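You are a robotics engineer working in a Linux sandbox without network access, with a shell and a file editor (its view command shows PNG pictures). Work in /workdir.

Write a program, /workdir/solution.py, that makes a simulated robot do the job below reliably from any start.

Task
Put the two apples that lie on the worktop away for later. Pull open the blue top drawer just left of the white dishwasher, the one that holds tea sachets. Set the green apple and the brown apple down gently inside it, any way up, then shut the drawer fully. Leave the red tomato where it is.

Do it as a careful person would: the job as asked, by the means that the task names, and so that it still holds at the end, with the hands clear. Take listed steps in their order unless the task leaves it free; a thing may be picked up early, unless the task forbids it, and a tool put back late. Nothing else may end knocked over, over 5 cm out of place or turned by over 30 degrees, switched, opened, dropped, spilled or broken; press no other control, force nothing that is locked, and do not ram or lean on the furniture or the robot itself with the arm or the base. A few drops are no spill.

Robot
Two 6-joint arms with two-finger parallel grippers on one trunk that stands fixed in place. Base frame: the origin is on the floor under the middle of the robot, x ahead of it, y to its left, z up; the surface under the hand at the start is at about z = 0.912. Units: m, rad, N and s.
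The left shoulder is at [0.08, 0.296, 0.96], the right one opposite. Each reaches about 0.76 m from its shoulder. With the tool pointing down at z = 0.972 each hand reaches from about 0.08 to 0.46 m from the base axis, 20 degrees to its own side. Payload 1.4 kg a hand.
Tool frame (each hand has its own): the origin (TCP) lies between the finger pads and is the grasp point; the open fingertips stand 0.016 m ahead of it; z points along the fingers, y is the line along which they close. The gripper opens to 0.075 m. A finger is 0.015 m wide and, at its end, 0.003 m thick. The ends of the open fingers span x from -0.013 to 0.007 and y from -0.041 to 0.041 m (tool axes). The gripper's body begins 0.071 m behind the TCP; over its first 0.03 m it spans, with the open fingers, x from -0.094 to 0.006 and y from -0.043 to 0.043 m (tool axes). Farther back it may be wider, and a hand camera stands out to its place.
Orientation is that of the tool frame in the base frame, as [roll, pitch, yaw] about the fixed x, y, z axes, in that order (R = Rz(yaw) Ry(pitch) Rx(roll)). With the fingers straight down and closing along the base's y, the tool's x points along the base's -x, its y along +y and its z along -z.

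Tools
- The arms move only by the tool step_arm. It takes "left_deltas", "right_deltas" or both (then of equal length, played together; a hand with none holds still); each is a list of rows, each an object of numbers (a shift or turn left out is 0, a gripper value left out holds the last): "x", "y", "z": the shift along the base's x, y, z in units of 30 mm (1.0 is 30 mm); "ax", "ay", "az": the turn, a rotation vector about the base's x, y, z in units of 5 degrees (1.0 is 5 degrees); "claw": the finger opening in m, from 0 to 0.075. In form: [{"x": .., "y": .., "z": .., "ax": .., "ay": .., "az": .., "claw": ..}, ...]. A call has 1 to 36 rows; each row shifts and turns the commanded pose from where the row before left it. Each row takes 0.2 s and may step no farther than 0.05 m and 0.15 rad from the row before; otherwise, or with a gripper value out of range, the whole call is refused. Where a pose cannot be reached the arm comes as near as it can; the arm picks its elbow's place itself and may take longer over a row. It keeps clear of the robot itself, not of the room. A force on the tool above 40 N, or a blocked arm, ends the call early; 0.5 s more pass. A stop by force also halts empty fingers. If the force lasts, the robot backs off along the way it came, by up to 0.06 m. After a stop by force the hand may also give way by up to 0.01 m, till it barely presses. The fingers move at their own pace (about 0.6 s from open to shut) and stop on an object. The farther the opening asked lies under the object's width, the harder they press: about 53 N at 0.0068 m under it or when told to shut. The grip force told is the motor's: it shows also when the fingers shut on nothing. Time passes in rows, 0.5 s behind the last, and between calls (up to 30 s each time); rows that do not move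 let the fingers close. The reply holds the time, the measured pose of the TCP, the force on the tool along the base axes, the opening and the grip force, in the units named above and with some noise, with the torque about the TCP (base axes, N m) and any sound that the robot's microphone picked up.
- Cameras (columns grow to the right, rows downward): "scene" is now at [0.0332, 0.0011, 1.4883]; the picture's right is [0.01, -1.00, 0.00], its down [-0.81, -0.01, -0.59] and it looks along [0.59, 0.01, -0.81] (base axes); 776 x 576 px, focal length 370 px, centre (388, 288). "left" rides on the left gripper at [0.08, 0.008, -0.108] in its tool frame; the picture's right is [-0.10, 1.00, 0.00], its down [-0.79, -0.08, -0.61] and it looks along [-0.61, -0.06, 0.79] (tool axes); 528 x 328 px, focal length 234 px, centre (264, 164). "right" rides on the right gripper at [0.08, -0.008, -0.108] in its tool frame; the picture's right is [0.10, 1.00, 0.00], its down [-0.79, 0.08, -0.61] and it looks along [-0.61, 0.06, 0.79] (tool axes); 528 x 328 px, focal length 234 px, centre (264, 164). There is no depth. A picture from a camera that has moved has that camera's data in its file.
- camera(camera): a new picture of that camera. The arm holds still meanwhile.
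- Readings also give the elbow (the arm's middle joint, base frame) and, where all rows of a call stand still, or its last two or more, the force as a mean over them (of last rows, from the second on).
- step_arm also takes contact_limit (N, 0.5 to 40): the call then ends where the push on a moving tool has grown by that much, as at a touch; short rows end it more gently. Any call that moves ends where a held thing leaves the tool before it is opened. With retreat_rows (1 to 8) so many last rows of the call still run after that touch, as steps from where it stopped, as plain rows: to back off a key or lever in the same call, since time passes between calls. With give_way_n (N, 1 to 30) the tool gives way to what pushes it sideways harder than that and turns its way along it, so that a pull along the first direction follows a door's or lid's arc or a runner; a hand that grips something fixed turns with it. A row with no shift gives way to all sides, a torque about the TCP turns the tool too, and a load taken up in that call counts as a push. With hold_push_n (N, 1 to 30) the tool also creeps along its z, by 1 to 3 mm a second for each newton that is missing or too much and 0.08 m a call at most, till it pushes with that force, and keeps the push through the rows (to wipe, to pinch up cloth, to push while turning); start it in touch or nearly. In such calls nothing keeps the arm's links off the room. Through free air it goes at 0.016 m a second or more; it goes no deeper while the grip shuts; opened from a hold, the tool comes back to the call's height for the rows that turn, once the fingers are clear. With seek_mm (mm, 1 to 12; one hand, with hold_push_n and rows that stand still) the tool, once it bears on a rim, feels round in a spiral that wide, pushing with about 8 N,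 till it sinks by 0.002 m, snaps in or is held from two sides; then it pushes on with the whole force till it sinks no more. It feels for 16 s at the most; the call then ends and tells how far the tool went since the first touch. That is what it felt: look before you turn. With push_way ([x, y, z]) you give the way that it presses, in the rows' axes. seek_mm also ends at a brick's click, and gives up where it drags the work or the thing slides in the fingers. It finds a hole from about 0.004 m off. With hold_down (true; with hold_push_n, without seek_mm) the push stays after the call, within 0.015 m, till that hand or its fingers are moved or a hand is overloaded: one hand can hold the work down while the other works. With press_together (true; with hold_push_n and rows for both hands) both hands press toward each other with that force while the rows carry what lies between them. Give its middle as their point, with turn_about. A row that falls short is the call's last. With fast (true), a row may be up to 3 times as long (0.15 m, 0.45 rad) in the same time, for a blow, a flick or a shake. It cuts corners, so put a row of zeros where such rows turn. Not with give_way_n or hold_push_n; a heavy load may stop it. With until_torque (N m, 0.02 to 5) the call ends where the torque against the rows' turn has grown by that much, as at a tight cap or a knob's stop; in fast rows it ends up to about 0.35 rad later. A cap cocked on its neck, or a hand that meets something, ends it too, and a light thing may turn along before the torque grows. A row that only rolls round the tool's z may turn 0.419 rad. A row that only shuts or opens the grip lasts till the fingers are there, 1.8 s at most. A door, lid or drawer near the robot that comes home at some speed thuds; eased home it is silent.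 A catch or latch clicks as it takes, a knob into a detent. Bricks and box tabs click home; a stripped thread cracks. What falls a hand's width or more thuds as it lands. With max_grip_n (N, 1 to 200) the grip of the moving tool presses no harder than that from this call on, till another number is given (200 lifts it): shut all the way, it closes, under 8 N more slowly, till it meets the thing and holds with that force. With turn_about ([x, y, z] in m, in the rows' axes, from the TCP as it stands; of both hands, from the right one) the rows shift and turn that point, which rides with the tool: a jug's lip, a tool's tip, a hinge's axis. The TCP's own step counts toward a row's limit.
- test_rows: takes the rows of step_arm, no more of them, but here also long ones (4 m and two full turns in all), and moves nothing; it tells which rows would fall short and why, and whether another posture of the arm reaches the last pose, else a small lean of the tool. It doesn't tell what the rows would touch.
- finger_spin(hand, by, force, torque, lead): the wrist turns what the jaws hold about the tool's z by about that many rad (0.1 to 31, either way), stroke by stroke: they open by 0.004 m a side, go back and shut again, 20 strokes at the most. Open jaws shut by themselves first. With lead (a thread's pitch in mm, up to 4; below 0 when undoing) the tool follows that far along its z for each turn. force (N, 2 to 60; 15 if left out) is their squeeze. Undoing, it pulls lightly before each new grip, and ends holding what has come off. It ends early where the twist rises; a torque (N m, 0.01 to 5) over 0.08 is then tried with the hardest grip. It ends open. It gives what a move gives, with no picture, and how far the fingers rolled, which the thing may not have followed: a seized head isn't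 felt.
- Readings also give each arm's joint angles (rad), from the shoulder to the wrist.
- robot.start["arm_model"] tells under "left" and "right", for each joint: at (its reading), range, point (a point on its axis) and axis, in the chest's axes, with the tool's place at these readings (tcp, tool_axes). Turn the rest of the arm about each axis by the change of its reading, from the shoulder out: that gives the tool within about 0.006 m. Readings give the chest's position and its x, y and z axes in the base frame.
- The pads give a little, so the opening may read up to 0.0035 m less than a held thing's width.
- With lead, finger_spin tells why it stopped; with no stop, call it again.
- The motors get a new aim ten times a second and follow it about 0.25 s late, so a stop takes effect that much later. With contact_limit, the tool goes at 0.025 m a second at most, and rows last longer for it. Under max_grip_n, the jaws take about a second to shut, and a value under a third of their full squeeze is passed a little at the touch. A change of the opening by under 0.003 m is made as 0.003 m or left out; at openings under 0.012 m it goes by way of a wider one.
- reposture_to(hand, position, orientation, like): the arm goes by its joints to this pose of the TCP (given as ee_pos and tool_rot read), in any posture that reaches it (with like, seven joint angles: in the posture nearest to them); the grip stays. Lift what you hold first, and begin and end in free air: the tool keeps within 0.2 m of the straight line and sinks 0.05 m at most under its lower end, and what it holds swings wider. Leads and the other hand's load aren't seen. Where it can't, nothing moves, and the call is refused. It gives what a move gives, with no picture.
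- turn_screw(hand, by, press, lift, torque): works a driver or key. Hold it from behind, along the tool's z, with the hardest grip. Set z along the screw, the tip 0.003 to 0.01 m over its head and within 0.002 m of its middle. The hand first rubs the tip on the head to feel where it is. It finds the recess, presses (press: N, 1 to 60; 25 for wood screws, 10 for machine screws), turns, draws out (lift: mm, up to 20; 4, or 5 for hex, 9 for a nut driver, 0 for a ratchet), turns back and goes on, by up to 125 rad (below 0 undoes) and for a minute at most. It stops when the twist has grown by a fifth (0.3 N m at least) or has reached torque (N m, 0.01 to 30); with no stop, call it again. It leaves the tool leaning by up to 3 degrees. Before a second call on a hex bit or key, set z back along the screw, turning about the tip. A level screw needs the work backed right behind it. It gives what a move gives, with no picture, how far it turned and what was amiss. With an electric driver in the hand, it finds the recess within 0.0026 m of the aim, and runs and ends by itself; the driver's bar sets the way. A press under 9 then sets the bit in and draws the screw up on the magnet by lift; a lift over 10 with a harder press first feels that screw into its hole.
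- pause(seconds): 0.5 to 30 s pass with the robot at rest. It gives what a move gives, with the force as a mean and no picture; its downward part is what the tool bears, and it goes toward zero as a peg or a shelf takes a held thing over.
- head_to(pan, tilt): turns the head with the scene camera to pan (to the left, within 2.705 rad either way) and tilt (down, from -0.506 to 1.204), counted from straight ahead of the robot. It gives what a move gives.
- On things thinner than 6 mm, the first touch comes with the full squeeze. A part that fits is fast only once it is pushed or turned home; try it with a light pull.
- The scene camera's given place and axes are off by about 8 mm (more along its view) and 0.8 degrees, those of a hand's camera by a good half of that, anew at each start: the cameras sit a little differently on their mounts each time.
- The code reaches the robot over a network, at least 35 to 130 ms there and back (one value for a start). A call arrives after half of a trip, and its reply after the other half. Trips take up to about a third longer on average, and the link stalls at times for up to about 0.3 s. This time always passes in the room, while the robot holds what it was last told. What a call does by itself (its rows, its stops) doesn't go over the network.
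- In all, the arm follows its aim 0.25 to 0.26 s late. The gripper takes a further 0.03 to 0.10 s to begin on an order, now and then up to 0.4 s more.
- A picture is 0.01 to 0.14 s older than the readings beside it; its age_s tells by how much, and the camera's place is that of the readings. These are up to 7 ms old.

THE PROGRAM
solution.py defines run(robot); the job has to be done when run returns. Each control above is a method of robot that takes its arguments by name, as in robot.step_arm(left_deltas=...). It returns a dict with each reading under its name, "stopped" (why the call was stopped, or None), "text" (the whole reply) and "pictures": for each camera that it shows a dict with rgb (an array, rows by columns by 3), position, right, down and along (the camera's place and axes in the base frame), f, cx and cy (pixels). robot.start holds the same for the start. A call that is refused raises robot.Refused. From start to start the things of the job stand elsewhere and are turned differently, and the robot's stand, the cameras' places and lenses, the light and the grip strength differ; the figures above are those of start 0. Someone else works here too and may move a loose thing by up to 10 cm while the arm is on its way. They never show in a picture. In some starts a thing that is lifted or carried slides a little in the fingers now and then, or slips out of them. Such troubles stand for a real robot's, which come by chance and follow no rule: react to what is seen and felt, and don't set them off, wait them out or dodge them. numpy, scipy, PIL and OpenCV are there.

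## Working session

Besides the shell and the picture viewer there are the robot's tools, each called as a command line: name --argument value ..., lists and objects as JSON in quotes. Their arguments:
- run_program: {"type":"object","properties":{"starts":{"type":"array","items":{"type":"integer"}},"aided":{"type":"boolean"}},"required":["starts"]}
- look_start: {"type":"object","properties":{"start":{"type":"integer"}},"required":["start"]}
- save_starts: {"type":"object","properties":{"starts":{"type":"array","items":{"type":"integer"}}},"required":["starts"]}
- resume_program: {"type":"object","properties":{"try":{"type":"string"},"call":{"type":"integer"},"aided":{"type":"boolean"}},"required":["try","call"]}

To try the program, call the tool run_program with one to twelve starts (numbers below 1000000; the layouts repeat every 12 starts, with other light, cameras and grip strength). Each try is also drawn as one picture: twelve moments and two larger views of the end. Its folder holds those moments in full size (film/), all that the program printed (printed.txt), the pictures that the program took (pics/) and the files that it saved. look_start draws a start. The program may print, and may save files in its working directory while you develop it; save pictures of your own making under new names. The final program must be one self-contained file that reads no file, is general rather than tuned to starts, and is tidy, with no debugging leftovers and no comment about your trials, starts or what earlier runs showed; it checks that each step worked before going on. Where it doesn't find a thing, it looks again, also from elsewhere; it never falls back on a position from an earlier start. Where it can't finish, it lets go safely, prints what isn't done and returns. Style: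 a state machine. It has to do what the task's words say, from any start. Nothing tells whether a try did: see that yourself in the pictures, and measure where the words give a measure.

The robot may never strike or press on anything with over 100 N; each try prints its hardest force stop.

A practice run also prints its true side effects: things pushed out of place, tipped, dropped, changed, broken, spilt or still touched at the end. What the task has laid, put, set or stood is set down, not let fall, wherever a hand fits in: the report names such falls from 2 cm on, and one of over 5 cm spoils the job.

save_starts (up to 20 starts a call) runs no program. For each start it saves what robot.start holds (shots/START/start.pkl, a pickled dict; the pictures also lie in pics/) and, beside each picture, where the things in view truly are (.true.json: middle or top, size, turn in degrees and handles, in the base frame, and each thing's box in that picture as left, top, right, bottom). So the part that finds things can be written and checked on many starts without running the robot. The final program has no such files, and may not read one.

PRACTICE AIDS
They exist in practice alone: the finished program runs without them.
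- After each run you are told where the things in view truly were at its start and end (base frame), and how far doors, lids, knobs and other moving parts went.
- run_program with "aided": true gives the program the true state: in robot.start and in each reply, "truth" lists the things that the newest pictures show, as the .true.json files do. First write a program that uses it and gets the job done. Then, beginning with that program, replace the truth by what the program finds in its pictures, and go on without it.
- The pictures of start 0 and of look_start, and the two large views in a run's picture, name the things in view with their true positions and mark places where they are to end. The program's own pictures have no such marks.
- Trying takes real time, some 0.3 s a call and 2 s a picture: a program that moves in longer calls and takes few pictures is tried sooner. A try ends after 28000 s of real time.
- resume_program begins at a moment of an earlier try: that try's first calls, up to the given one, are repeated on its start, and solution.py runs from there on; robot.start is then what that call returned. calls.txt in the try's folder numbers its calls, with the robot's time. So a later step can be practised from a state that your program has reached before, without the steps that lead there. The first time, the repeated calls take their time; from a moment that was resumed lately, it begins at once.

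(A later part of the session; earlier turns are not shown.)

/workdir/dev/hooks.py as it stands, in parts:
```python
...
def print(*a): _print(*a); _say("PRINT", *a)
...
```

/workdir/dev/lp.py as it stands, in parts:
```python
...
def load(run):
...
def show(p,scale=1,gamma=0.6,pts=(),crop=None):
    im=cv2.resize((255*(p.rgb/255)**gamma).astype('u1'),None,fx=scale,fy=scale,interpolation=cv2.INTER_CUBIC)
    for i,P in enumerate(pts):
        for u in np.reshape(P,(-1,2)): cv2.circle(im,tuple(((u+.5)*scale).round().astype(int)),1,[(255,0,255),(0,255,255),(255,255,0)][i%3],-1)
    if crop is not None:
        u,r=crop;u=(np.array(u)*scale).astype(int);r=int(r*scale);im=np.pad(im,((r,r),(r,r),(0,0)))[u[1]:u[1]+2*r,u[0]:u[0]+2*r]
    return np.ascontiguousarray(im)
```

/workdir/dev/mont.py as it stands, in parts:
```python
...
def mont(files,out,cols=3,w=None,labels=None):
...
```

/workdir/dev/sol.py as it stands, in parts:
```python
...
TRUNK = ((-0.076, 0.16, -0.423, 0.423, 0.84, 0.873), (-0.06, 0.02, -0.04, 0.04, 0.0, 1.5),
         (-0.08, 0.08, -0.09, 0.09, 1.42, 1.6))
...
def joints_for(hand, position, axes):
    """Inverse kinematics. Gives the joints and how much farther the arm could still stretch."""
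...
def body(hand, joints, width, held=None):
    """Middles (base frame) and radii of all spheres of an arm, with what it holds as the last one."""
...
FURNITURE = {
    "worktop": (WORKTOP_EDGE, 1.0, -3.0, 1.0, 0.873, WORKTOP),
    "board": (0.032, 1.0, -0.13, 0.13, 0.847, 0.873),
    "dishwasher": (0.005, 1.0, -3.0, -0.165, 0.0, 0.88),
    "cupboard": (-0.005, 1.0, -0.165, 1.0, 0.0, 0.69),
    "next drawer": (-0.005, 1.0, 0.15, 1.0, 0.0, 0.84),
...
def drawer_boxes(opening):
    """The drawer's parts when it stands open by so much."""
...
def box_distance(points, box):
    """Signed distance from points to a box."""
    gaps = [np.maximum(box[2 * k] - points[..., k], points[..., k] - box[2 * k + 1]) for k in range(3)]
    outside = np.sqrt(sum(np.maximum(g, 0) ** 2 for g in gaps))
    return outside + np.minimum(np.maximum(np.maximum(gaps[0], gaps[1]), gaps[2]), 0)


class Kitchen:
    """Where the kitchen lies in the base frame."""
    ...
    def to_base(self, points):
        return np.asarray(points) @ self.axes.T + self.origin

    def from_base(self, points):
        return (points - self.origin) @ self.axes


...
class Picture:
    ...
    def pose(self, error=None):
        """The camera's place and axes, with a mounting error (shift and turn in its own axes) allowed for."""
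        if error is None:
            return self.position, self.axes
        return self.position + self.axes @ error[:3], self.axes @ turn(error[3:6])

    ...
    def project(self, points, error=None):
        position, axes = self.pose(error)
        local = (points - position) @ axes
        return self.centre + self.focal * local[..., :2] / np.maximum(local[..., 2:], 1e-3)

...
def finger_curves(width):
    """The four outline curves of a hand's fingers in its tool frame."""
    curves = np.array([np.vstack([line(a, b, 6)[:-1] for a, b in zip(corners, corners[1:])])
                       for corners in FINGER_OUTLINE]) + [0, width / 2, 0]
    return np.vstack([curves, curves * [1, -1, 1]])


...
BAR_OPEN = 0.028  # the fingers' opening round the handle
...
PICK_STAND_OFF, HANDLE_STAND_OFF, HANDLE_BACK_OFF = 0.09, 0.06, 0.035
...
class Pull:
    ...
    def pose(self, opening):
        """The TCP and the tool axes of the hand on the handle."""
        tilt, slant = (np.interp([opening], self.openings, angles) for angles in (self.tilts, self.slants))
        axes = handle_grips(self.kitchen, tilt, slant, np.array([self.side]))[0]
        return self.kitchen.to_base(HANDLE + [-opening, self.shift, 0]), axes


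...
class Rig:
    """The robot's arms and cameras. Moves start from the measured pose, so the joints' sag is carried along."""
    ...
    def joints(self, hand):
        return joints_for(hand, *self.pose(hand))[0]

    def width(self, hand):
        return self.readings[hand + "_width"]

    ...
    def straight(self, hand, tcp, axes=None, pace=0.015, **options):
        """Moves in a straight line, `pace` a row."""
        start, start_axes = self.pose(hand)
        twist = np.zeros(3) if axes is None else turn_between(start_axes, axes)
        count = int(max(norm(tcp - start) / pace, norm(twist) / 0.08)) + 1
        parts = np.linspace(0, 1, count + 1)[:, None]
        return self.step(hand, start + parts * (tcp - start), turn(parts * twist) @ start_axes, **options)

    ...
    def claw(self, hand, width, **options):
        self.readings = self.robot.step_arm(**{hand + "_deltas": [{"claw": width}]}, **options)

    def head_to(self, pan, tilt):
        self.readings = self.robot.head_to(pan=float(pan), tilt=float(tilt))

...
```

```bash
cd /workdir; sed -n 255,285p runs/009_start2/log.txt | cut -c1-200; echo; sed -n 34,56p runs/009_start6/log.txt | cut -c1-220; echo; sed -n 36,80p runs/009_start11/log.txt | cut -c1-200
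```

```text
172 pick t213 l 4 at [ 0.0227 -0.3561  0.969 ] cmd [ 47.   -5.2 -11.1] got [50.6 -5.5 -8.1] F [-14.   2.  -1.] w 0.0747 0.1   
173 pick t214 l 1 at [ 0.0202 -0.3561  0.964 ] cmd [-3.7  0.3 -3. ] got [-2.5  0.1 -5. ] F [-8. -0. -1.] w 0.0747 0.0   
174 pick camera left [('toaste', [-0.087, 0.002, 0.771]), ('greeni', [-0.13, 0.05, 0.779]), ('russet', [0.056, -0.359, 0.94])]
    hand_mounting (([ 0.865 ,  1.7837, -0.1364]), (0.9666666666666667)) 0.3s
    apple_near (([ 0.0658, -0.3593,  0.9517]), ([-0.008 ,  0.0012,  0.0467]), ((0.7831979), (0.7358490566037735))) 0.1s
175 pick t216 l 2 at [ 0.0441 -0.358   0.9578] cmd [25.5 -1.3 -8.4] got [23.9 -2.  -6.2] F [-16.   2.  -2.] w 0.0747 0.1   
176 pick t217 l 1 at [ 0.0451 -0.3578  0.9578] cmd [ 1.6  0.6 -2.2] got [1.1 0.2 0. ] F [ 3. -0.  2.] w 0.0747 0.1   
177 pick t217 l 1 at [ 0.0456 -0.3577  0.9526] cmd [ 0.5  0.4 -2.2] got [ 0.4  0.1 -5.2] F [-10.   1.  -1.] w 0.0747 0.2   
178 pick t218 l 1 at [ 0.0466 -0.3575  0.9541] cmd [0.1 0.3 3. ] got [1.1 0.2 1.5] F [-2.  0.  1.] w 0.0747 0.0   
179 pick camera left [('toaste', [-0.087, 0.002, 0.771]), ('greeni', [-0.13, 0.05, 0.779]), ('russet', [0.056, -0.359, 0.94])]
    hand_mounting (([0.8432, 1.1231, 0.7363]), (0.95)) 0.3s
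    apple_near (([ 0.0655, -0.3591,  0.9528]), ([-0.0068,  0.0001,  0.0177]), ((0.77712023), (0.7735849056603774))) 0.1s
180 pick t220 l 3 at [ 0.0576 -0.3588  0.9562] cmd [18.6 -1.6 -6.7] got [11.  -1.3  2.1] F [-3.  0.  2.] w 0.0747 0.1   
181 pick t220 l 2 at [ 0.0561 -0.3586  0.9425] cmd [ 7.6 -0.3 -8.8] got [ -1.5   0.2 -13.7] F [ 4. -0.  0.] w 0.0747 0.1   
182 pick t221 l 2 at [ 0.0565 -0.3585  0.9432] cmd [ 9.1 -0.5  4.9] got [0.4 0.1 0.7] F [-4. -1. -0.] w 0.0747 0.1   
183 pick t222 l 2 at [ 0.0579 -0.3583  0.9495] cmd [ 8.7 -0.6  4.2] got [1.5 0.2 6.3] F [-3.  0.  0.] w 0.0747 0.1   
184 pick t223 l 1 at [ 0.0563 -0.3588  0.947 ] cmd [0. 0. 0.] got [-1.6 -0.5 -2.5] F [-6.  0.  0.] w 0.0628 28.0 {'max_grip_n': 30}  
185 pick t224 l 3 at [ 0.0451 -0.3566  0.9447] cmd [-9.1  0.9 33.8] got [-11.2   2.2  -2.3] F [ 2. -0. -3.] w 0.0627 28.2   
PRINT pick: the left arm fell short
186 recover t226 l 3 at [ 0.0384 -0.3567  0.9688] cmd [-8.9  0.9 33.8] got [-6.7 -0.1 24.1] F [-0. -0. -4.] w 0.0627 28.0   
187 carry camera scene [('toaste', [-0.087, 0.002, 0.771]), ('greeni', [-0.13, 0.05, 0.779]), ('russet', [0.04, -0.358, 0.971])]
    fruit_on_worktop {'tomato': ([ 0.302, -0.386,  0.933])} 0.4s
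    route (([-0.45,  1.  ,  0.56,  1.17,  0.46, -1.06]), 0.028) 1.2s
188 carry t232 l 19 at [-0.1384 -0.0746  0.9683] cmd [-178.3  287.9  -31.5] got [-176.8  282.1   -0.5] F [-3. -1. -1.] w 0.0627 28.5   
189 carry t233 l 3 at [-0.1432 -0.0665  0.9211] cmd [ -1.5   5.8 -31. ] got [ -4.8   8.1 -47.2] F [ 6.  1. -0.] w 0.0627 27.8   
190 carry t234 l 2 at [-0.1395 -0.0678  0.9418] cmd [ 3.3 -2.3 16.2] got [ 3.7 -1.3 20.7] F [-5. -1. -4.] w 0.0627 27.9   
191 set_down t237 l 12 at [-0.1319 -0.0476  0.8163] cmd [   7.4   20.7 -138.6] got [   7.6   20.2 -125.5] F [-7. -3.  0.] w 0.0627 28.1   
192 set_down t238 l 2 at [-0.1339 -0.0487  0.7977] cmd [ -0.3   0.5 -13.1] got [ -2.   -1.1 -18.6] F [-5. -2. -1.] w 0.0627 27.9   
193 set_down t238 l 1 at [-0.1303 -0.0469  0.8046] cmd [1.7 1.6 5.5] got [3.6 1.8 6.9] F [-8. -3. -2.] w 0.0627 28.1   
194 set_down t240 l 3 at [-0.1297 -0.0456  0.7959] cmd [  0.7   1.9 -11.8] got [ 0.6  1.3 -8.7] F [-5. -2.  1.] w 0.0627 27.4   
195 lower_and_release<set_down t240 l 1 at [-0.1288 -0.0451  0.7899] cmd [ 0.  0. -5.] got [ 0.9  0.5 -6. ] F [-5. -2.  1.] w 0.0627 28.0   

28 slide<pull_drawer t39 l 1 at [-0.3004 -0.0122  0.7868] cmd [-7.9  0.   0. ] got [-7.9  0.2 -0.3] F [ 4. 11. -8.] w 0.0101 56.2   
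29 slide<pull_drawer t40 l 1 at [-0.3003 -0.0122  0.7866] cmd [3.9 0.  0. ] got [ 0.1 -0.  -0.2] F [ 1. 11. -6.] w 0.0101 55.6   
30 look camera scene [('toaste', [-0.088, 0.001, 0.771]), ('greeni', [0.08, -0.495, 0.94]), ('russet', [0.183, -0.602, 0.94])]
    drawer_gap (None, (0.43286577)) 0.0s
    drawer_opening ((0.2999999999999997), (0.2998790955047884)) 0.0s
    fruit_on_worktop {'green apple': ([ 0.0803, -0.4955,  0.9439]), 'brown apple': ([ 0.1852, -0.6018,  0.9439]), 'tomato': ([ 0.296, -0.62 ,  0.933])} 0.4s
    drawer_spot ('left', ([-0.033,  0.   ,  0.783]), (0.023)) 1.2s
    drawer_spot ('right', ([-0.073, -0.04 ,  0.783]), (0.009)) 0.6s
31 pick t44 r 1 at [ 0.0634 -0.6675  1.1975] cmd [0. 0. 0.] got [0. 0. 0.] F [0. 0. 0.] w 0.0749 0.0   
    route (([ 0.07, -0.03,  1.8 ,  1.03, -0.63,  0.78]), 0.047) 0.3s
32 travel<pick t46 r 8 at [ 0.0234 -0.4799  1.0111] cmd [ -41.1  188.2 -189.3] got [ -40.   187.6 -186.4] F [-1. -2.  1.] w 0.0749 0.1   
33 pick t47 r 1 at [ 0.0219 -0.4798  1.0073] cmd [-1.1  0.6 -2.9] got [-1.5  0.1 -3.8] F [ 1. -0.  2.] w 0.0749 0.0   
34 pick camera right [('toaste', [-0.088, 0.001, 0.771]), ('greeni', [0.089, -0.555, 0.94]), ('russet', [0.183, -0.602, 0.94])]
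    hand_mounting (([-2.4564,  0.5754,  4.6582]), (0.8)) 0.2s
    apple_near (([ 0.0954, -0.5578,  0.9329]), ([-0.0087, -0.0575,  0.1168]), ((0.7216096), (0.9285714285714286))) 0.1s
PRINT pick: the green apple is not where it was
35 recover t48 r 1 at [ 0.0219 -0.4798  1.0073] cmd [0. 0. 0.] got [0. 0. 0.] F [0. 0. 1.] w 0.0749 0.0   
36 recover t49 r 1 at [ 0.0218 -0.4798  1.0072] cmd [0. 0. 0.] got [-0.1  0.1 -0.1] F [ 0. -0.  1.] w 0.0749 0.0   
    route (([-0.8, -0.3,  1.4,  1.1,  0. , -0. ]), 0.003) 0.2s
37 travel<park<look t52 r 13 at [ 0.0671 -0.6673  1.1942] cmd [  44.4 -190.4  192.6] got [  45.3 -187.6  187. ] F [-0.  1. -4.] w 0.0749 0.1   
38 look camera scene [('toaste', [-0.088, 0.001, 0.771]), ('greeni', [0.089, -0.555, 0.94]), ('russet', [0.183, -0.602, 0.94])]
    drawer_gap (None, (0.43038315)) 0.1s
    drawer_opening ((0.2999999999999997), (0.2999999999999997)) 0.0s

30 slide<pull_drawer t41 l 1 at [-0.2986 -0.0088  0.7741] cmd [ 7.5 -0.   0. ] got [ 1.  -0.6 -0.4] F [-4. -2.  4.] w 0.0111 59.5   
31 look camera scene [('toaste', [-0.085, 0.002, 0.771]), ('greeni', [0.272, -0.263, 0.94]), ('russet', [0.253, -0.433, 0.94])]
    drawer_gap (None, (0.16488351)) 0.0s
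    drawer_opening ((0.2969999999999997), (0.2998210983467121)) 0.0s
    fruit_on_worktop {'green apple': ([ 0.271 , -0.2662,  0.944 ]), 'brown apple': ([ 0.255 , -0.4338,  0.9439]), 'tomato': ([ 0.344, -0.428,  0.933])} 0.3s
    drawer_spot ('left', ([-0.03 ,  0.02 ,  0.783]), (0.026)) 1.5s
    drawer_spot ('right', ([-0.07 , -0.04 ,  0.783]), (0.011)) 0.7s
32 pick t45 r 1 at [ 0.1139 -0.6698  1.1954] cmd [0. 0. 0.] got [-0.  -0.1  0.2] F [1. 0. 0.] w 0.075 0.1   
    route (([-0.05,  0.64,  0.99,  0.82, -0.01, -0.25]), 0.042) 0.1s
33 travel<pick t49 r 15 at [ 0.224  -0.3066  1.0175] cmd [ 112.5  363.  -187.1] got [ 110.1  363.3 -177.9] F [-8. -6. -4.] w 0.075 0.0   
34 pick t50 r 1 at [ 0.2278 -0.3058  1.01  ] cmd [ 2.3 -0.2 -9.2] got [ 3.7  0.8 -7.5] F [-6. -4. -2.] w 0.075 0.1   
35 pick camera right [('toaste', [-0.085, 0.001, 0.771]), ('greeni', [0.272, -0.263, 0.94]), ('russet', [0.253, -0.433, 0.94])]
    hand_mounting (([ 5.6029,  1.1568, 17.9534]), (0.75)) 0.3s
    apple_near (([ 0.2738, -0.2644,  0.9577]), ([-0.0126, -0.0021,  0.08  ]), ((0.9819879), (0.8181818181818182))) 0.1s
36 pick t52 r 3 at [ 0.2509 -0.2855  0.9871] cmd [ 23.2  19.8 -22.5] got [ 23.1  20.3 -22.9] F [-11.  -9.  -5.] w 0.075 0.0   
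37 pick camera right [('toaste', [-0.085, 0.001, 0.771]), ('greeni', [0.272, -0.263, 0.94]), ('russet', [0.253, -0.433, 0.94])]
    hand_mounting (([ 5.5078,  1.1935, 17.703 ]), (0.8)) 0.3s
    apple_near (([ 0.2739, -0.2641,  0.9563]), ([-0.0041, -0.0001,  0.0438]), ((1.0), (0.8))) 0.1s
38 pick t53 r 2 at [ 0.2626 -0.2754  0.9669] cmd [ 11.4   9.6 -18.5] got [ 11.7  10.1 -20.2] F [-10.  -8.  -5.] w 0.075 0.1   
39 pick camera right [('toaste', [-0.085, 0.001, 0.771]), ('greeni', [0.272, -0.263, 0.94]), ('russet', [0.253, -0.433, 0.94])]
    hand_mounting (([ 5.9852,  0.9281, 18.2901]), (0.8333333333333334)) 0.3s
    apple_near (([ 0.2734, -0.2633,  0.9535]), ([-0.0042,  0.001 ,  0.0206]), ((1.0), (0.8545454545454545))) 0.1s
40 pick t55 r 3 at [ 0.2731 -0.2669  0.9507] cmd [  9.9   9.5 -18. ] got [ 10.6   8.5 -16.2] F [-10. -10.  -3.] w 0.075 0.1   
41 pick t56 r 1 at [ 0.2721 -0.2657  0.945 ] cmd [0. 0. 0.] got [-1.   1.1 -5.7] F [5. 5. 2.] w 0.0631 28.7 {'max_grip_n': 30}  
42 pick t57 r 3 at [ 0.2665 -0.2717  0.9779] cmd [-5.  -4.4 34.4] got [-5.6 -6.  32.9] F [-6. -6. -2.] w 0.0631 28.4   
43 carry camera scene [('toaste', [-0.085, 0.001, 0.771]), ('greeni', [0.253, -0.279, 0.946])]
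    fruit_on_worktop {'green apple': ([ 0.261 , -0.2782,  0.944 ])} 0.3s
    route (([ 0.43,  0.84,  0.84,  0.68, -0.01, -0.25]), 0.025) 0.1s
    route (([ 0.62,  0.92,  0.78,  0.74, -0.01, -0.25]), 0.029) 0.7s
44 carry t60 r 22 at [ 0.2482 -0.2653  0.9363] cmd [-341.3  199.2  -41.4] got [-18.3   6.5 -41.6] F [8. 9. 0.] w 0.0631 27.2  stopped in row 3 (right hand): the force on the tool passed its limit at 4
PRINT carry: the right arm was stopped: stopped in row 3 (right hand): the force on the tool passed its limit at 40 N (the readings are from after the stop); the commanded pose is now the measured one
45 recover t61 r 3 at [ 0.2439 -0.271   0.9526] cmd [-4.1 -3.9 34.5] got [-4.3 -5.7 16.3] F [-25. -20. -10.] w 0.0631 27.9   
46 carry camera scene [('toaste', [-0.085, 0.001, 0.771]), ('greeni', [0.236, -0.274, 0.941])]
    fruit_on_worktop {'green apple': ([ 0.2364, -0.2746,  0.944 ])} 0.4s
    route (([ 0.43,  0.84,  0.84,  0.68, -0.01, -0.25]), 0.012) 0.2s
    route (([ 0.62,  0.92,  0.78,  0.74, -0.01, -0.25]), 0.029) 0.9s
47 carry t68 r 21 at [-0.0738 -0.0783  0.9302] cmd [-318.7  198.4  -16.1] got [-317.7  192.7  -22.4] F [2. 9. 2.] w 0.0631 27.9   
48 carry t69 r 1 at [-0.0749 -0.0752  0.9263] cmd [-0.9  5.7  6.3] got [-1.1  3.  -3.9] F [-0.  0. -2.] w 0.0631 27.9   
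49 carry t69 r 1 at [-0.0747 -0.0718  0.9364] cmd [ 0.1  2.7 10.2] got [ 0.1  3.4 10.1] F [-1. -4. -2.] w 0.0631 27.7   
50 set_down t72 r 12 at [-0.0721 -0.0472  0.8138] cmd [   4.7   24.6 -133.5] got [   2.6   24.6 -122.6] F [-1. -9.  1.] w 0.0631 27.7   
51 set_down t73 r 1 at [-0.0728 -0.0485  0.7957] cmd [  2.1  -0.  -10.9] got [ -0.7  -1.3 -18.1] F [ -3. -16.  -0.] w 0.0631 27.4   
52 set_down t74 r 1 at [-0.0716 -0.045   0.804 ] cmd [2.8 1.3 7.2] got [1.3 3.5 8.3] F [ -2. -13.  -0.] w 0.0631 27.1   
53 set_down t75 r 2 at [-0.0699 -0.0458  0.7912] cmd [  0.4   2.2 -11.8] got [  1.7  -0.9 -12.8] F [ -3. -10.   0.] w 0.0631 27.5   
54 lower_and_release<set_down t76 r 1 at [-0.0703 -0.0426  0.7908] cmd [ 0.  0. -5.] got [-0.4  3.3 -0.4] F [ -3. -13.   0.] w 0.0631 27.4   
55 lower_and_release<set_down t77 r 1 at [-0.0689 -0.0415  0.7894] cmd [ 0.  0. -5.] got [ 1.4  1.1 -1.4] F [ 1.  0. -0.] w 0.0631 27.7   
```

```bash
cd /workdir; ls runs/009_start5 runs/009_start5/film; cat dev/lp.py dev/tk.py dev/t5.py
```

```text
runs/009_start5:
calls.txt
film
film.png
log.txt
pics
pics.pkl
printed.txt
solution.py

runs/009_start5/film:
00_0s.png
01_5s.png
02_21s.png
03_37s.png
04_51s.png
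05_71s.png
06_90s.png
07_107s.png
08_127s.png
09_148s.png
10_174s.png
11_192s.png
from tk import *
def load(run):
    out=[]
    for e in pickle.load(open(glob.glob(f'/workdir/runs/{run}*/pics.pkl')[0] if '/' not in run else run,'rb')):
        if e['kitchen'] is None: continue
        e['k']=Kitchen(*e['kitchen'][0][:2],e['kitchen'][1]);out.append(e)
    for e in out:
        p=mk(e['readings'],e['shot']) if e['camera']=='scene' else Picture(e['shot'])
        e['raw']=Picture(e['shot']);p.remount(out[-1]['mounting'][e['camera']]);e['p']=p
    return out
def show(p,scale=1,gamma=0.6,pts=(),crop=None):
    im=cv2.resize((255*(p.rgb/255)**gamma).astype('u1'),None,fx=scale,fy=scale,interpolation=cv2.INTER_CUBIC)
    for i,P in enumerate(pts):
        for u in np.reshape(P,(-1,2)): cv2.circle(im,tuple(((u+.5)*scale).round().astype(int)),1,[(255,0,255),(0,255,255),(255,255,0)][i%3],-1)
    if crop is not None:
        u,r=crop;u=(np.array(u)*scale).astype(int);r=int(r*scale);im=np.pad(im,((r,r),(r,r),(0,0)))[u[1]:u[1]+2*r,u[0]:u[0]+2*r]
    return np.ascontiguousarray(im)
from sol import *
from util import room,truth,pickle,mont,loadpic
import time,glob,sys
np.set_printoptions(precision=4,suppress=True,linewidth=170)
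def K(s):
    o,R=room(s);return Kitchen(o[0],o[1],np.arctan2(R[1,0],R[0,0]))
def pose(r,h): return np.array(r[h+'_ee_pos']),Rotation.from_euler('xyz',r[h+'_tool_rot']).as_matrix()
def mk(r,shot):
    p=Picture(shot);b=[body(h,joints_for(h,*pose(r,h))[0],OPEN) for h in HANDS]
    p.screen=(np.vstack([x[0] for x in b]),np.concatenate([x[1] for x in b]));return p
def sets():
    for s in (24,25,26,29,30,34):
        st,L=pickle.load(open(f'../runs/007_start{s}/log.pkl','rb'))
        yield s,[mk(st,st['pictures']['scene'])]+[mk(r,c['pictures']['scene']) for r,c in L]
    for s in range(20):
        st=pickle.load(open(f'../shots/{s}/start.pkl','rb'));yield s,[mk(st,st['pictures']['scene'])]
def draw(p,k,err):
    im=cv2.resize((255*(p.rgb/255)**0.7).astype('u1'),None,fx=1,fy=1)
    for pts,a,r in edge_points(k):
        for u,s in zip(p.project(pts,err),p.shows(pts)):
            if s: cv2.circle(im,tuple(np.round(u).astype(int)),1,(255,0,255),-1)
    return im
if __name__=='__main__':
  for s,P in sets():
    t=time.time();r=rough_kitchen(P);t1=time.time();k,err,sh=find_kitchen(P);T=K(s)
    print(s,'rough',T.from_base(r.origin)[:2],round(np.degrees(r.heading-T.heading),1),'fine',T.from_base(k.origin)[:2],round(np.degrees(k.heading-T.heading),2),'err',(err[:3]*1000).round(),np.degrees(err[3:]).round(2),round(sh,2),round(t1-t,1),round(time.time()-t1,1))
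    if s==29: mont([draw(p,k,err) for p in P[1:]],'m1.png',3,620)
from tk import *
for s in (1,0,6,2,5):
    k=K(s);t=time.time();P={h:Pull(Space(h,k,None,[])) for h in HANDS};p=P['left']
    print(s,'pull',p.length,P['right'].length,np.degrees(p.tilts).round(),np.degrees(p.slants).round(),p.side,p.shift,round(time.time()-t,1))
    sp=Space('left',k,None,[]);print('  clear',np.array([sp.clearance(joints_for('left',*p.pose(o))[0],0.01) for o in p.openings]).round(3))
    for h in HANDS:
        t=time.time();sp=Space(h,k,p.length,[]);spot,m=drawer_spot(sp,p.length,False)
        if m<-1: print('  ',h,'none');continue
        a,ms=put_merits(sp,spot);sp2=Space(h,k,p.length,[np.append(spot,0.033)]);s2,m2=drawer_spot(sp2,p.length,True);a2,ms2=put_merits(sp2,s2)
        print('  ',h,k.from_base(spot).round(2),round(m,3),round(ms.max(),3),'dip',np.degrees(-np.arcsin(a[ms.argmax(),2,2])).round(),k.from_base(s2).round(2),round(m2,3),np.degrees(-np.arcsin(a2[ms2.argmax(),2,2])).round(),round(time.time()-t,1))
    t=time.time();spot,m=relay_spot(Space('right',k,p.length,[]),Space('left',k,p.length,[]));a,ms=pick_merits(Space('left',k,p.length,[]),spot);print('   relay',k.from_base(spot),m,np.degrees(-np.arcsin(a[ms.argmax(),2,2])).round(),round(time.time()-t,1))
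for s in range(12):
    k=K(s);T=truth(s);o=[]
    for n in ('greening apple','russet apple'):
        if n in T:
            for h in HANDS:
                a,ms=pick_merits(Space(h,k,0.22,[np.append(T[m]['centre'],0.033) for m in ('greening apple','russet apple','plum tomato') if m in T and m!=n]),np.array(T[n]['centre'])+0.004*UP);o.append((h[0],round(float(ms.max()),3)))
    print(s,o)
```

```bash
cd /workdir/dev; cat > v.py <<'E'
from lp import *
L=load('009_start11')
ims=[]
for e in L:
    if e['n'] in (35,39,43,46):
        print(e['n'],e['tag'],e['camera'],{a:b for a,b in e['readings'].items() if a.startswith('right')})
        if e['camera']=='scene':
            tcp,ax=pose(e['readings'],'right');u=e['p'].project(tcp)
            m,r=body('right',joints_for('right',tcp,ax)[0],0.063)
            ims.append(show(e['p'],4,pts=[e['p'].project(m[13:])],crop=(u,75)))
        else:
            tcp,ax=pose(e['readings'],'right')
            ims.append(show(e['p'],1.2,pts=[e['p'].project(tcp+finger_curves(0.075)@ax.T),e['raw'].project(tcp+finger_curves(0.075)@ax.T)]))
mont(ims,'m1.png',2,640)
E
python3 v.py; sed -n 40,50p ../runs/009_start11/calls.txt | cut -c1-250
```

```text
35 35 pick right {'right_ee_pos': [0.6069, -0.338, 1.01], 'right_tool_rot': [-2.922, 0.682, -2.871], 'right_contact_force': [-6.8, 1.2, -2.0], 'right_ft_torque': [0.01, -0.05, 0.01], 'right_width': 0.075, 'right_grip_force': 0.1, 'right_joint angles': [-0.045, 0.632, 0.0, 0.991, 0.806, 1.587, -0.243], 'right_elbow': [0.2359, -0.3081, 1.1729], "right joints allow a turn about the tool's z of": [2.269, -1.745]}
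39 39 pick right {'right_ee_pos': [0.653, -0.341, 0.9669], 'right_tool_rot': [-2.927, 0.667, -2.873], 'right_contact_force': [-13.0, 1.7, -5.3], 'right_ft_torque': [0.0, -0.08, 0.04], 'right_width': 0.075, 'right_grip_force': 0.1, 'right_joint angles': [-0.047, 0.901, 0.0, 0.691, 0.853, 1.587, -0.246], 'right_elbow': [0.287, -0.311, 1.124], "right joints allow a turn about the tool's z of": [2.269, -1.745]}
43 43 carry scene {'right_ee_pos': [0.6584, -0.3412, 0.9779], 'right_tool_rot': [-2.938, 0.66, -2.878], 'right_contact_force': [-9.0, 0.1, -2.5], 'right_ft_torque': [0.02, -0.13, 0.02], 'right_width': 0.0631, 'right_grip_force': 28.4, 'right_joint angles': [-0.049, 1.044, 0.0, 0.368, 1.044, 1.58, -0.246], 'right_elbow': [0.3077, -0.312, 1.0932], "right joints allow a turn about the tool's z of": [2.269, -1.745]}
46 46 carry scene {'right_ee_pos': [0.6429, -0.3247, 0.9526], 'right_tool_rot': [-2.978, 0.562, -2.871], 'right_contact_force': [-31.9, 2.9, -10.2], 'right_ft_torque': [-0.06, -0.04, 0.01], 'right_width': 0.0631, 'right_grip_force': 27.9, 'right_joint angles': [-0.023, 1.052, 0.0, 0.412, 1.094, 1.574, -0.248], 'right_elbow': [0.3089, -0.3059, 1.0911], 'right hand out of reach, approached as far as the arm can': "row 2 (row 2: the arm can't take that pose from this posture; short by 0.013 m and 0.0 rad)", "right joints allow a turn about the tool's z of": [2.269, -0.175]}
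40 54.8 s step_arm
41 56.2 s step_arm
42 57.4 s step_arm
43 57.6 s camera
44 59.8 s step_arm
45 60.9 s step_arm
46 61.0 s camera
47 67.8 s step_arm
48 68.6 s step_arm
49 69.4 s step_arm
50 72.4 s step_arm
```

View /workdir/dev/m1.png

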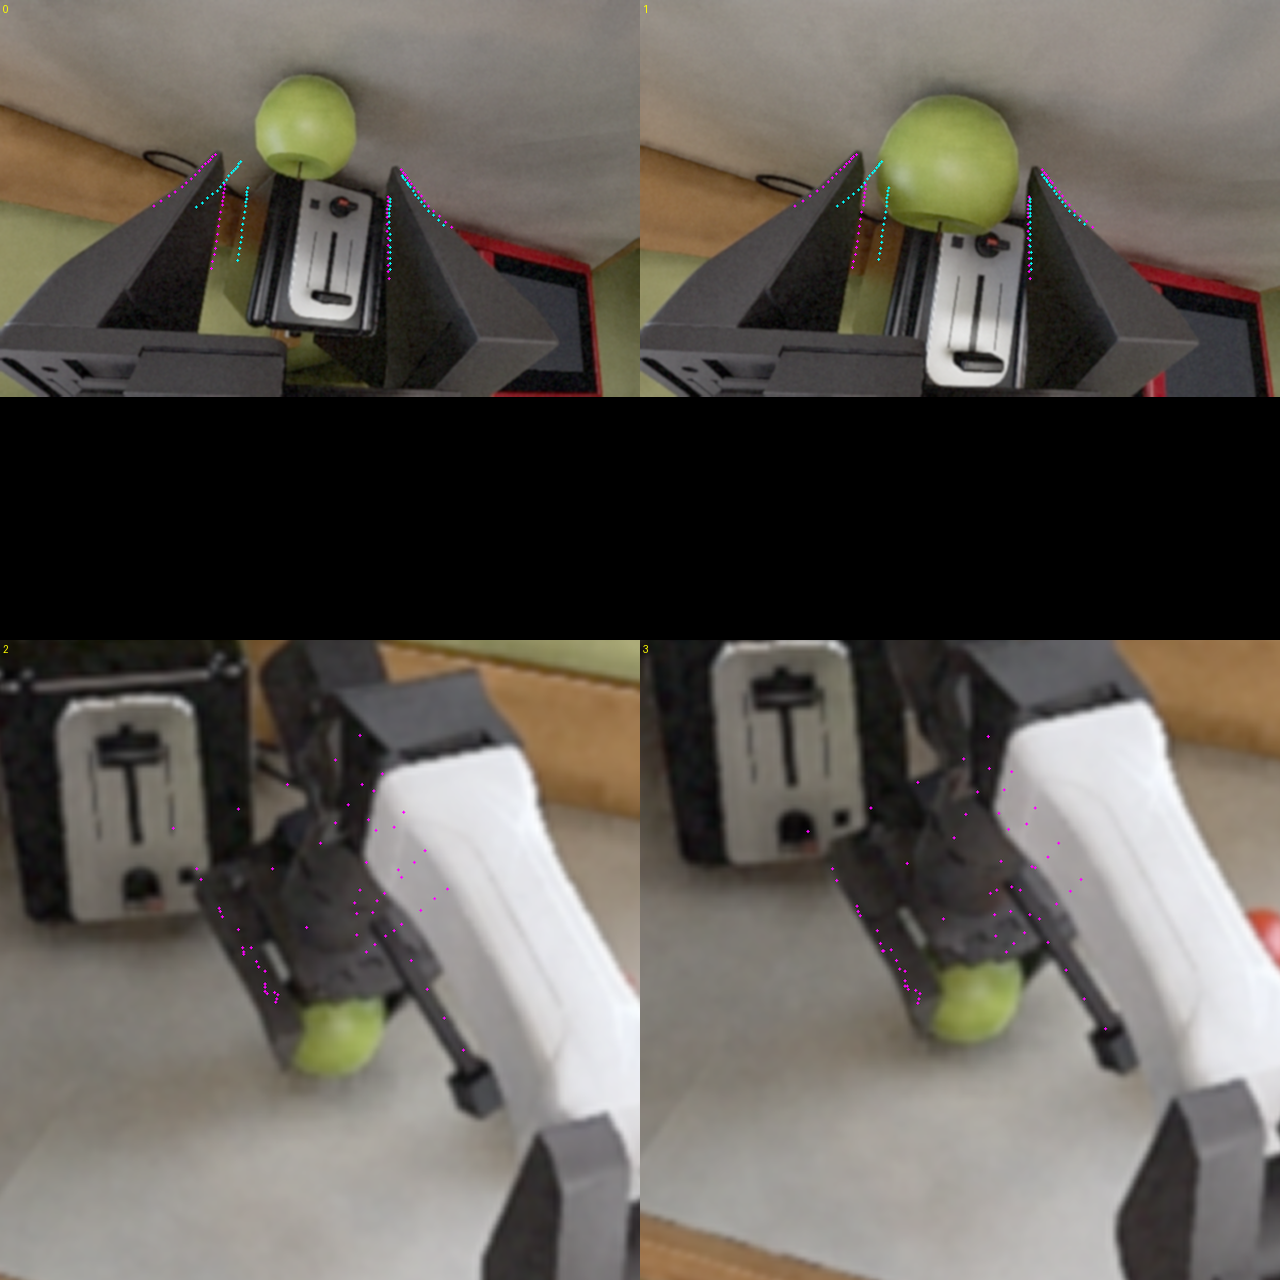

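```bash
cd /workdir/dev; cat > v.py <<'E'
from lp import *
L=load('009_start5')
ims=[]
for e in L:
    if e['n'] in (27,35):
        print(e['n'],e['tag'],e['camera'],{a:b for a,b in e['readings'].items() if a.startswith('left')})
        tcp,ax=pose(e['readings'],'left');u=e['p'].project(e['k'].to_base([-0.2,0,0.83]))
        j=joints_for('left',tcp,ax)[0];print(j,ax)
        m,r=body('left',j,0.028)
        ims.append(show(e['p'],4,pts=[e['p'].project(m)],crop=(u,110)))
        if e['n']==27:
            for b in TRUNK: 
                d=box_distance(m,b)-r;print(d.min(),d.argmin())
            for n,b in drawer_boxes(0.232).items():
                d=box_distance(e['k'].from_base(m),b)-r;print(n,d.min(),d.argmin())
mont(ims,'m1.png',2,800)
E
python3 v.py; python3 t5.py
```

```text
27 27 look scene {'left_ee_pos': [0.1533, 0.4959, 0.7749], 'left_tool_rot': [-2.682, -0.171, -1.771], 'left_contact_force': [-1.1, -3.2, 4.9], 'left_ft_torque': [1.81, -0.62, -0.39], 'left_width': 0.0055, 'left_grip_force': 56.0, 'left_joint angles': [-1.447, 0.504, 0.0, 2.253, 0.592, 1.126, -0.084], 'left_elbow': [0.0779, 0.4461, 1.1911], "left joints allow a turn about the tool's z of": [2.094, -2.094]}
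[ 1.4471  0.5039  2.2517  0.5936 -0.4452  0.0836] [[-0.196  -0.8933  0.4044]
 [-0.9657  0.1043 -0.2377]
 [ 0.1702 -0.4371 -0.8832]]
0.0026112939310470457 74
0.2876504129763614 0
0.36847745533196696 3
front 0.0012436808185851429 47
inner front 0.004691128519369415 39
right wall 0.09870579180189315 15
left wall 0.014956733405578867 47
floor 0.018329227493083328 13
handle -0.0030139858579640837 21
35 35 look scene {'left_ee_pos': [0.232, 0.4795, 1.1463], 'left_tool_rot': [3.14, 0.942, -2.356], 'left_contact_force': [-1.1, 1.6, -0.5], 'left_ft_torque': [0.02, -0.02, -0.07], 'left_width': 0.0745, 'left_grip_force': 0.1, 'left_joint angles': [-0.82, -0.592, 0.0, 1.796, 0.995, 1.545, -0.019], 'left_elbow': [-0.0269, 0.207, 1.1792], "left joints allow a turn about the tool's z of": [2.094, -2.269]}
[ 0.8213 -0.5907  1.7941  0.9964 -0.0273  0.021 ] [[-0.4158 -0.7082  0.5706]
 [-0.416   0.7061  0.5731]
 [-0.8087  0.0009 -0.5882]]
1 pull 0.3 0.3 [45. 45. 45. 45. 45. 45. 45. 45. 45. 45. 45. 50. 50. 50. 50. 50.] [30. 30. 30. 30. 30. 30. 30. 30. 30. 30. 30. 35. 35. 35. 35. 35.] 1 -0.012 1.2
  clear [0.017 0.034 0.048 0.06  0.06  0.06  0.06  0.06  0.06  0.06  0.05  0.048 0.036 0.028 0.027 0.027]
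   left [-0.03  0.    0.78] 0.027 0.027 dip 45.0 [-0.13 -0.04  0.78] 0.033 75.0 4.1
   right [-0.07 -0.04  0.78] 0.016 0.024 dip 60.0 [-0.17 -0.04  0.78] 0.013 55.0 2.0
   relay [ 0.08  -0.39   0.944] 0.031000010669231415 20.0 3.0
0 pull 0.3 0.12 [40. 40. 40. 40. 40. 40. 40. 40. 40. 40. 40. 45. 45. 45. 45. 45.] [30. 30. 30. 30. 30. 30. 30. 30. 30. 30. 30. 35. 35. 35. 35. 35.] 1 -0.012 0.9
  clear [0.026 0.037 0.051 0.06  0.06  0.06  0.06  0.06  0.06  0.06  0.043 0.042 0.031 0.027 0.027 0.027]
   left [-0.03  0.02  0.78] 0.027 0.027 dip 45.0 [-0.13 -0.04  0.78] 0.031 70.0 3.6
   right [-0.07 -0.04  0.78] 0.011 0.011 dip 50.0 [-0.17 -0.04  0.78] 0.011 50.0 1.3
   relay [ 0.08  -0.45   0.944] 0.031000010669231415 20.0 3.0
6 pull 0.3 0.18 [35. 35. 35. 35. 35. 35. 35. 35. 35. 35. 35. 40. 40. 40. 40. 40.] [35. 35. 35. 35. 35. 35. 35. 35. 35. 35. 35. 40. 40. 40. 40. 40.] 1 -0.012 0.9
  clear [0.024 0.032 0.046 0.06  0.06  0.06  0.06  0.06  0.06  0.06  0.045 0.048 0.041 0.04  0.04  0.04 ]
   left [-0.05  0.04  0.78] 0.021 0.021 dip 45.0 [-0.13 -0.04  0.78] 0.025 65.0 2.4
   right [-0.07 -0.04  0.78] 0.009 0.011 dip 50.0 [-0.17 -0.04  0.78] 0.009 50.0 1.2
   relay [ 0.06  -0.33   0.944] 0.031000010669231415 20.0 2.2
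2 pull 0.3 0.12 [30. 30. 30. 30. 30. 30. 30. 30. 30. 30. 30. 30. 30. 30. 30. 30.] [35. 35. 35. 35. 35. 35. 35. 35. 35. 35. 35. 40. 40. 40. 40. 40.] 1 -0.012 0.8
  clear [0.025 0.034 0.049 0.06  0.06  0.06  0.06  0.06  0.06  0.054 0.04  0.042 0.04  0.04  0.04  0.04 ]
   left [-0.13  0.06  0.78] 0.015 0.015 dip 45.0 [-0.13 -0.04  0.78] 0.017 55.0 2.1
   right [-0.05 -0.06  0.78] -0.004 -0.004 dip 40.0 [-0.15 -0.06  0.78] -0.001 40.0 0.7
   relay [ 0.06  -0.36   0.944] 0.031000010669231415 20.0 2.0
5 pull 0.24 0.0 [55. 55. 55. 55. 55. 60. 65. 70. 70. 70. 70. 70. 70.] [-15. -15. -15. -15. -15. -15. -15. -15. -15. -15. -15. -15. -15.] -1 0.0 0.6
  clear [0.017 0.035 0.054 0.06  0.057 0.05  0.044 0.04  0.027 0.021 0.021 0.021 0.018]
   left [-0.11  0.04  0.78] 0.019 0.02 dip 80.0 [-0.07 -0.04  0.78] 0.023 85.0 4.4
   right none
   relay [ 0.11  -0.6    0.944] 0.031000010669231415 45.0 3.5
0 [('l', 0.004), ('r', 0.039), ('l', -inf), ('r', 0.04)]
1 [('l', -inf), ('r', 0.04), ('l', -inf), ('r', 0.04)]
2 [('l', -inf), ('r', 0.04), ('l', -inf), ('r', 0.04)]
3 [('l', 0.037), ('r', 0.04), ('l', -inf), ('r', 0.04)]
4 [('l', 0.033), ('r', 0.04), ('l', -inf), ('r', 0.04)]
5 [('l', 0.04), ('r', 0.04), ('l', 0.013), ('r', 0.04)]
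6 [('l', -inf), ('r', 0.04)]
7 [('l', -inf), ('r', 0.04), ('l', -inf), ('r', 0.04)]
8 [('l', -inf), ('r', 0.04), ('l', -inf), ('r', 0.04)]
9 [('l', -inf), ('r', 0.04), ('l', -inf), ('r', 0.04)]
10 [('l', 0.04), ('r', 0.018), ('l', 0.034), ('r', 0.024)]
11 [('l', -inf), ('r', 0.027), ('l', -inf), ('r', 0.038)]
```

View /workdir/dev/m1.png

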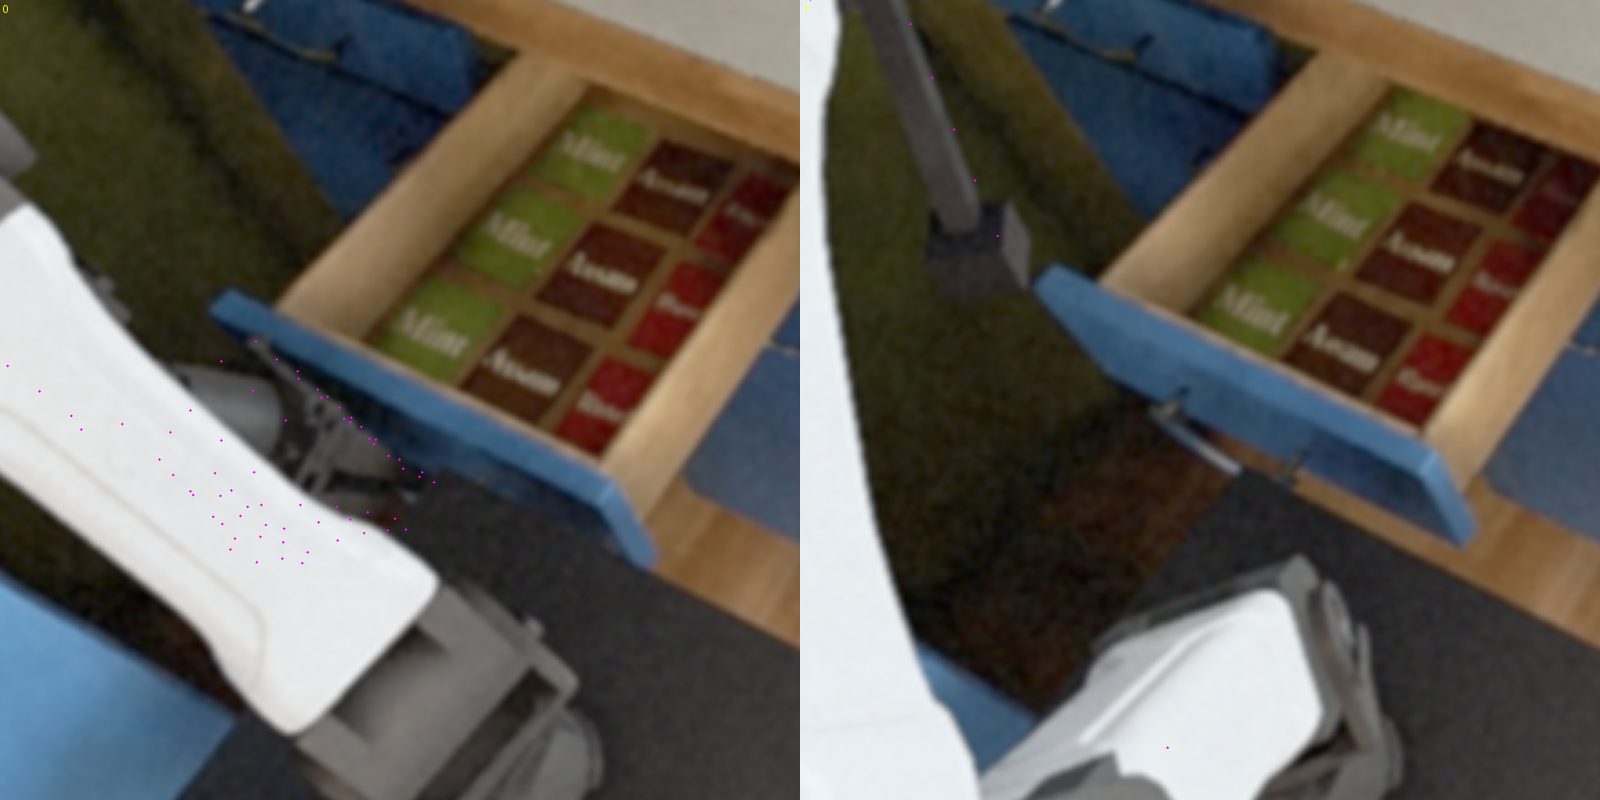

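```bash
cd /workdir; sed -n 25,33p runs/009_start5/calls.txt; cat dev/xbase.py | head -50; cp solution.py dev/keep_dev1.py; cat dev/sol.py > solution.py; cat >> solution.py <<'E'

import pickle
np.set_printoptions(precision=3, suppress=True, linewidth=200)
def run(robot):
    rig = Rig(robot); k = Kitchen(0.389, 0.4964, 0.0002); out = []
    def rep(tag):
        r = rig.readings; tcp, ax = rig.pose("left"); m, rad = body("left", rig.joints("left"), rig.width("left"))
        c = {n: (box_distance(k.from_base(m), b) - rad) for n, b in {"pantry": FURNITURE["pantry"], "front": drawer_boxes(0.232)["front"]}.items()}
        c["plate"] = box_distance(m, TRUNK[0]) - rad
        print(tag, k.from_base(tcp), "z", ax[:, 2], "x", ax[:, 0], r["left_contact_force"], r["left_ft_torque"], r["left_joint angles"], {n: (round(float(v.min()), 3), int(v.argmin())) for n, v in c.items()}, r.get("stopped"), [v for a, v in r.items() if "reach" in a])
    def pics():
        for cam in ("scene", "left"):
            out.append((dict((a, b) for a, b in rig.readings.items() if a != "pictures"), robot.camera(camera=cam)["pictures"][cam]))
    rig.head_to(1.3, 1.0); rep("start"); pics()
    tcp, axes = rig.pose("left")
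    rig.claw("left", BAR_OPEN); rep("open"); pics()
    goal = tcp + HANDLE_BACK_OFF * (-0.15 * axes[:, 1] - axes[:, 2])
    for i in range(2):
        rig.straight("left", goal, axes, pace=0.008); rep("back"); pics()
    pickle.dump(out, open("o.pkl", "wb"))
E
```

```text
25 35.7 s step_arm
26 36.5 s step_arm
27 36.7 s camera
28 39.9 s step_arm
29 41.6 s step_arm
30 42.8 s step_arm
31 44.3 s step_arm
32 45.8 s step_arm
33 47.6 s step_arm
import pickle
np.set_printoptions(precision=4,suppress=True,linewidth=170)
def tool(az,down,roll):
    """tool z at azimuth az, `down` below the horizontal; roll 0: x (camera) underneath"""
    az,down,roll=np.radians([az,down,roll])
    z=np.array([np.cos(az)*np.cos(down),np.sin(az)*np.cos(down),-np.sin(down)])
    x=np.array([-np.cos(az)*np.sin(down),-np.sin(az)*np.sin(down),-np.cos(down)])
    x=Rot.from_rotvec(z*roll).apply(x)
    return np.array([x,np.cross(z,x),z]).T
class X:
    def __init__(s,robot):
        s.b=robot;s.r=robot.start;s.log=[]
        T={t['name']:t for t in s.r.get('truth',[])};s.T=T
        if 'toaster drawer' in T:
            d=T['toaster drawer'];a=-np.array(d['axis']);a/=np.linalg.norm(a)
            s.R=np.array([a,np.cross([0,0,1],a),[0,0,1]]).T;s.o=np.array(d['handles'][0])+a*d['now'];s.o[2]=0
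            s.yaw=np.degrees(np.arctan2(a[1],a[0]))
    def P(s,d,l,z): return s.o+s.R@np.array([d,l,z])
    def pose(s,h): return np.array(s.r[h+'_ee_pos']),rpy(s.r[h+'_tool_rot'])
    def go(s,h,p,R=None,claw=None,step=0.03,fix=1,**kw):
        for it in range(1+fix):
            p0,R0=s.pose(h)
            if R is None: R=R0
            w=Rot.from_matrix(R@R0.T).as_rotvec();d=np.array(p)-p0
            n=int(max(1,np.ceil(np.linalg.norm(d)/step),np.ceil(np.linalg.norm(w)/0.12)))
            row=dict(zip(('x','y','z','ax','ay','az'),map(float,np.r_[d/n/0.03,np.degrees(w)/n/5])))
            if claw is not None: row['claw']=claw
            for k in range(0,n,36):
                s.r=getattr(s.b,'step_arm')(**{h+'_deltas':[row]*min(36,n-k)},**kw)
                if s.r['stopped']: break
            s.show(h,p)
            if s.r['stopped']: break
    def show(s,h,p=None):
        q,R=s.pose(h)
        print(f"t{s.r['t']} {h} room",s.R.T@(q-s.o),'err',None if p is None else q-p,'F',s.r[h+'_contact_force'],'w',s.r[h+'_width'],s.r[h+'_grip_force'],s.r['stopped'],s.r.get('sound',''))
    def claw(s,h,w,**kw):
        s.r=s.b.step_arm(**{h+'_deltas':[{'claw':w}]},**kw);s.show(h)
    def pic(s,*cams):
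        for c in cams:
            r=s.b.camera(camera=c);s.log.append((c,dict(s.r),r));pickle.dump(s.log,open('log.pkl','wb'))
    def head(s,a,b): s.r=s.b.head_to(pan=a,tilt=b)
```

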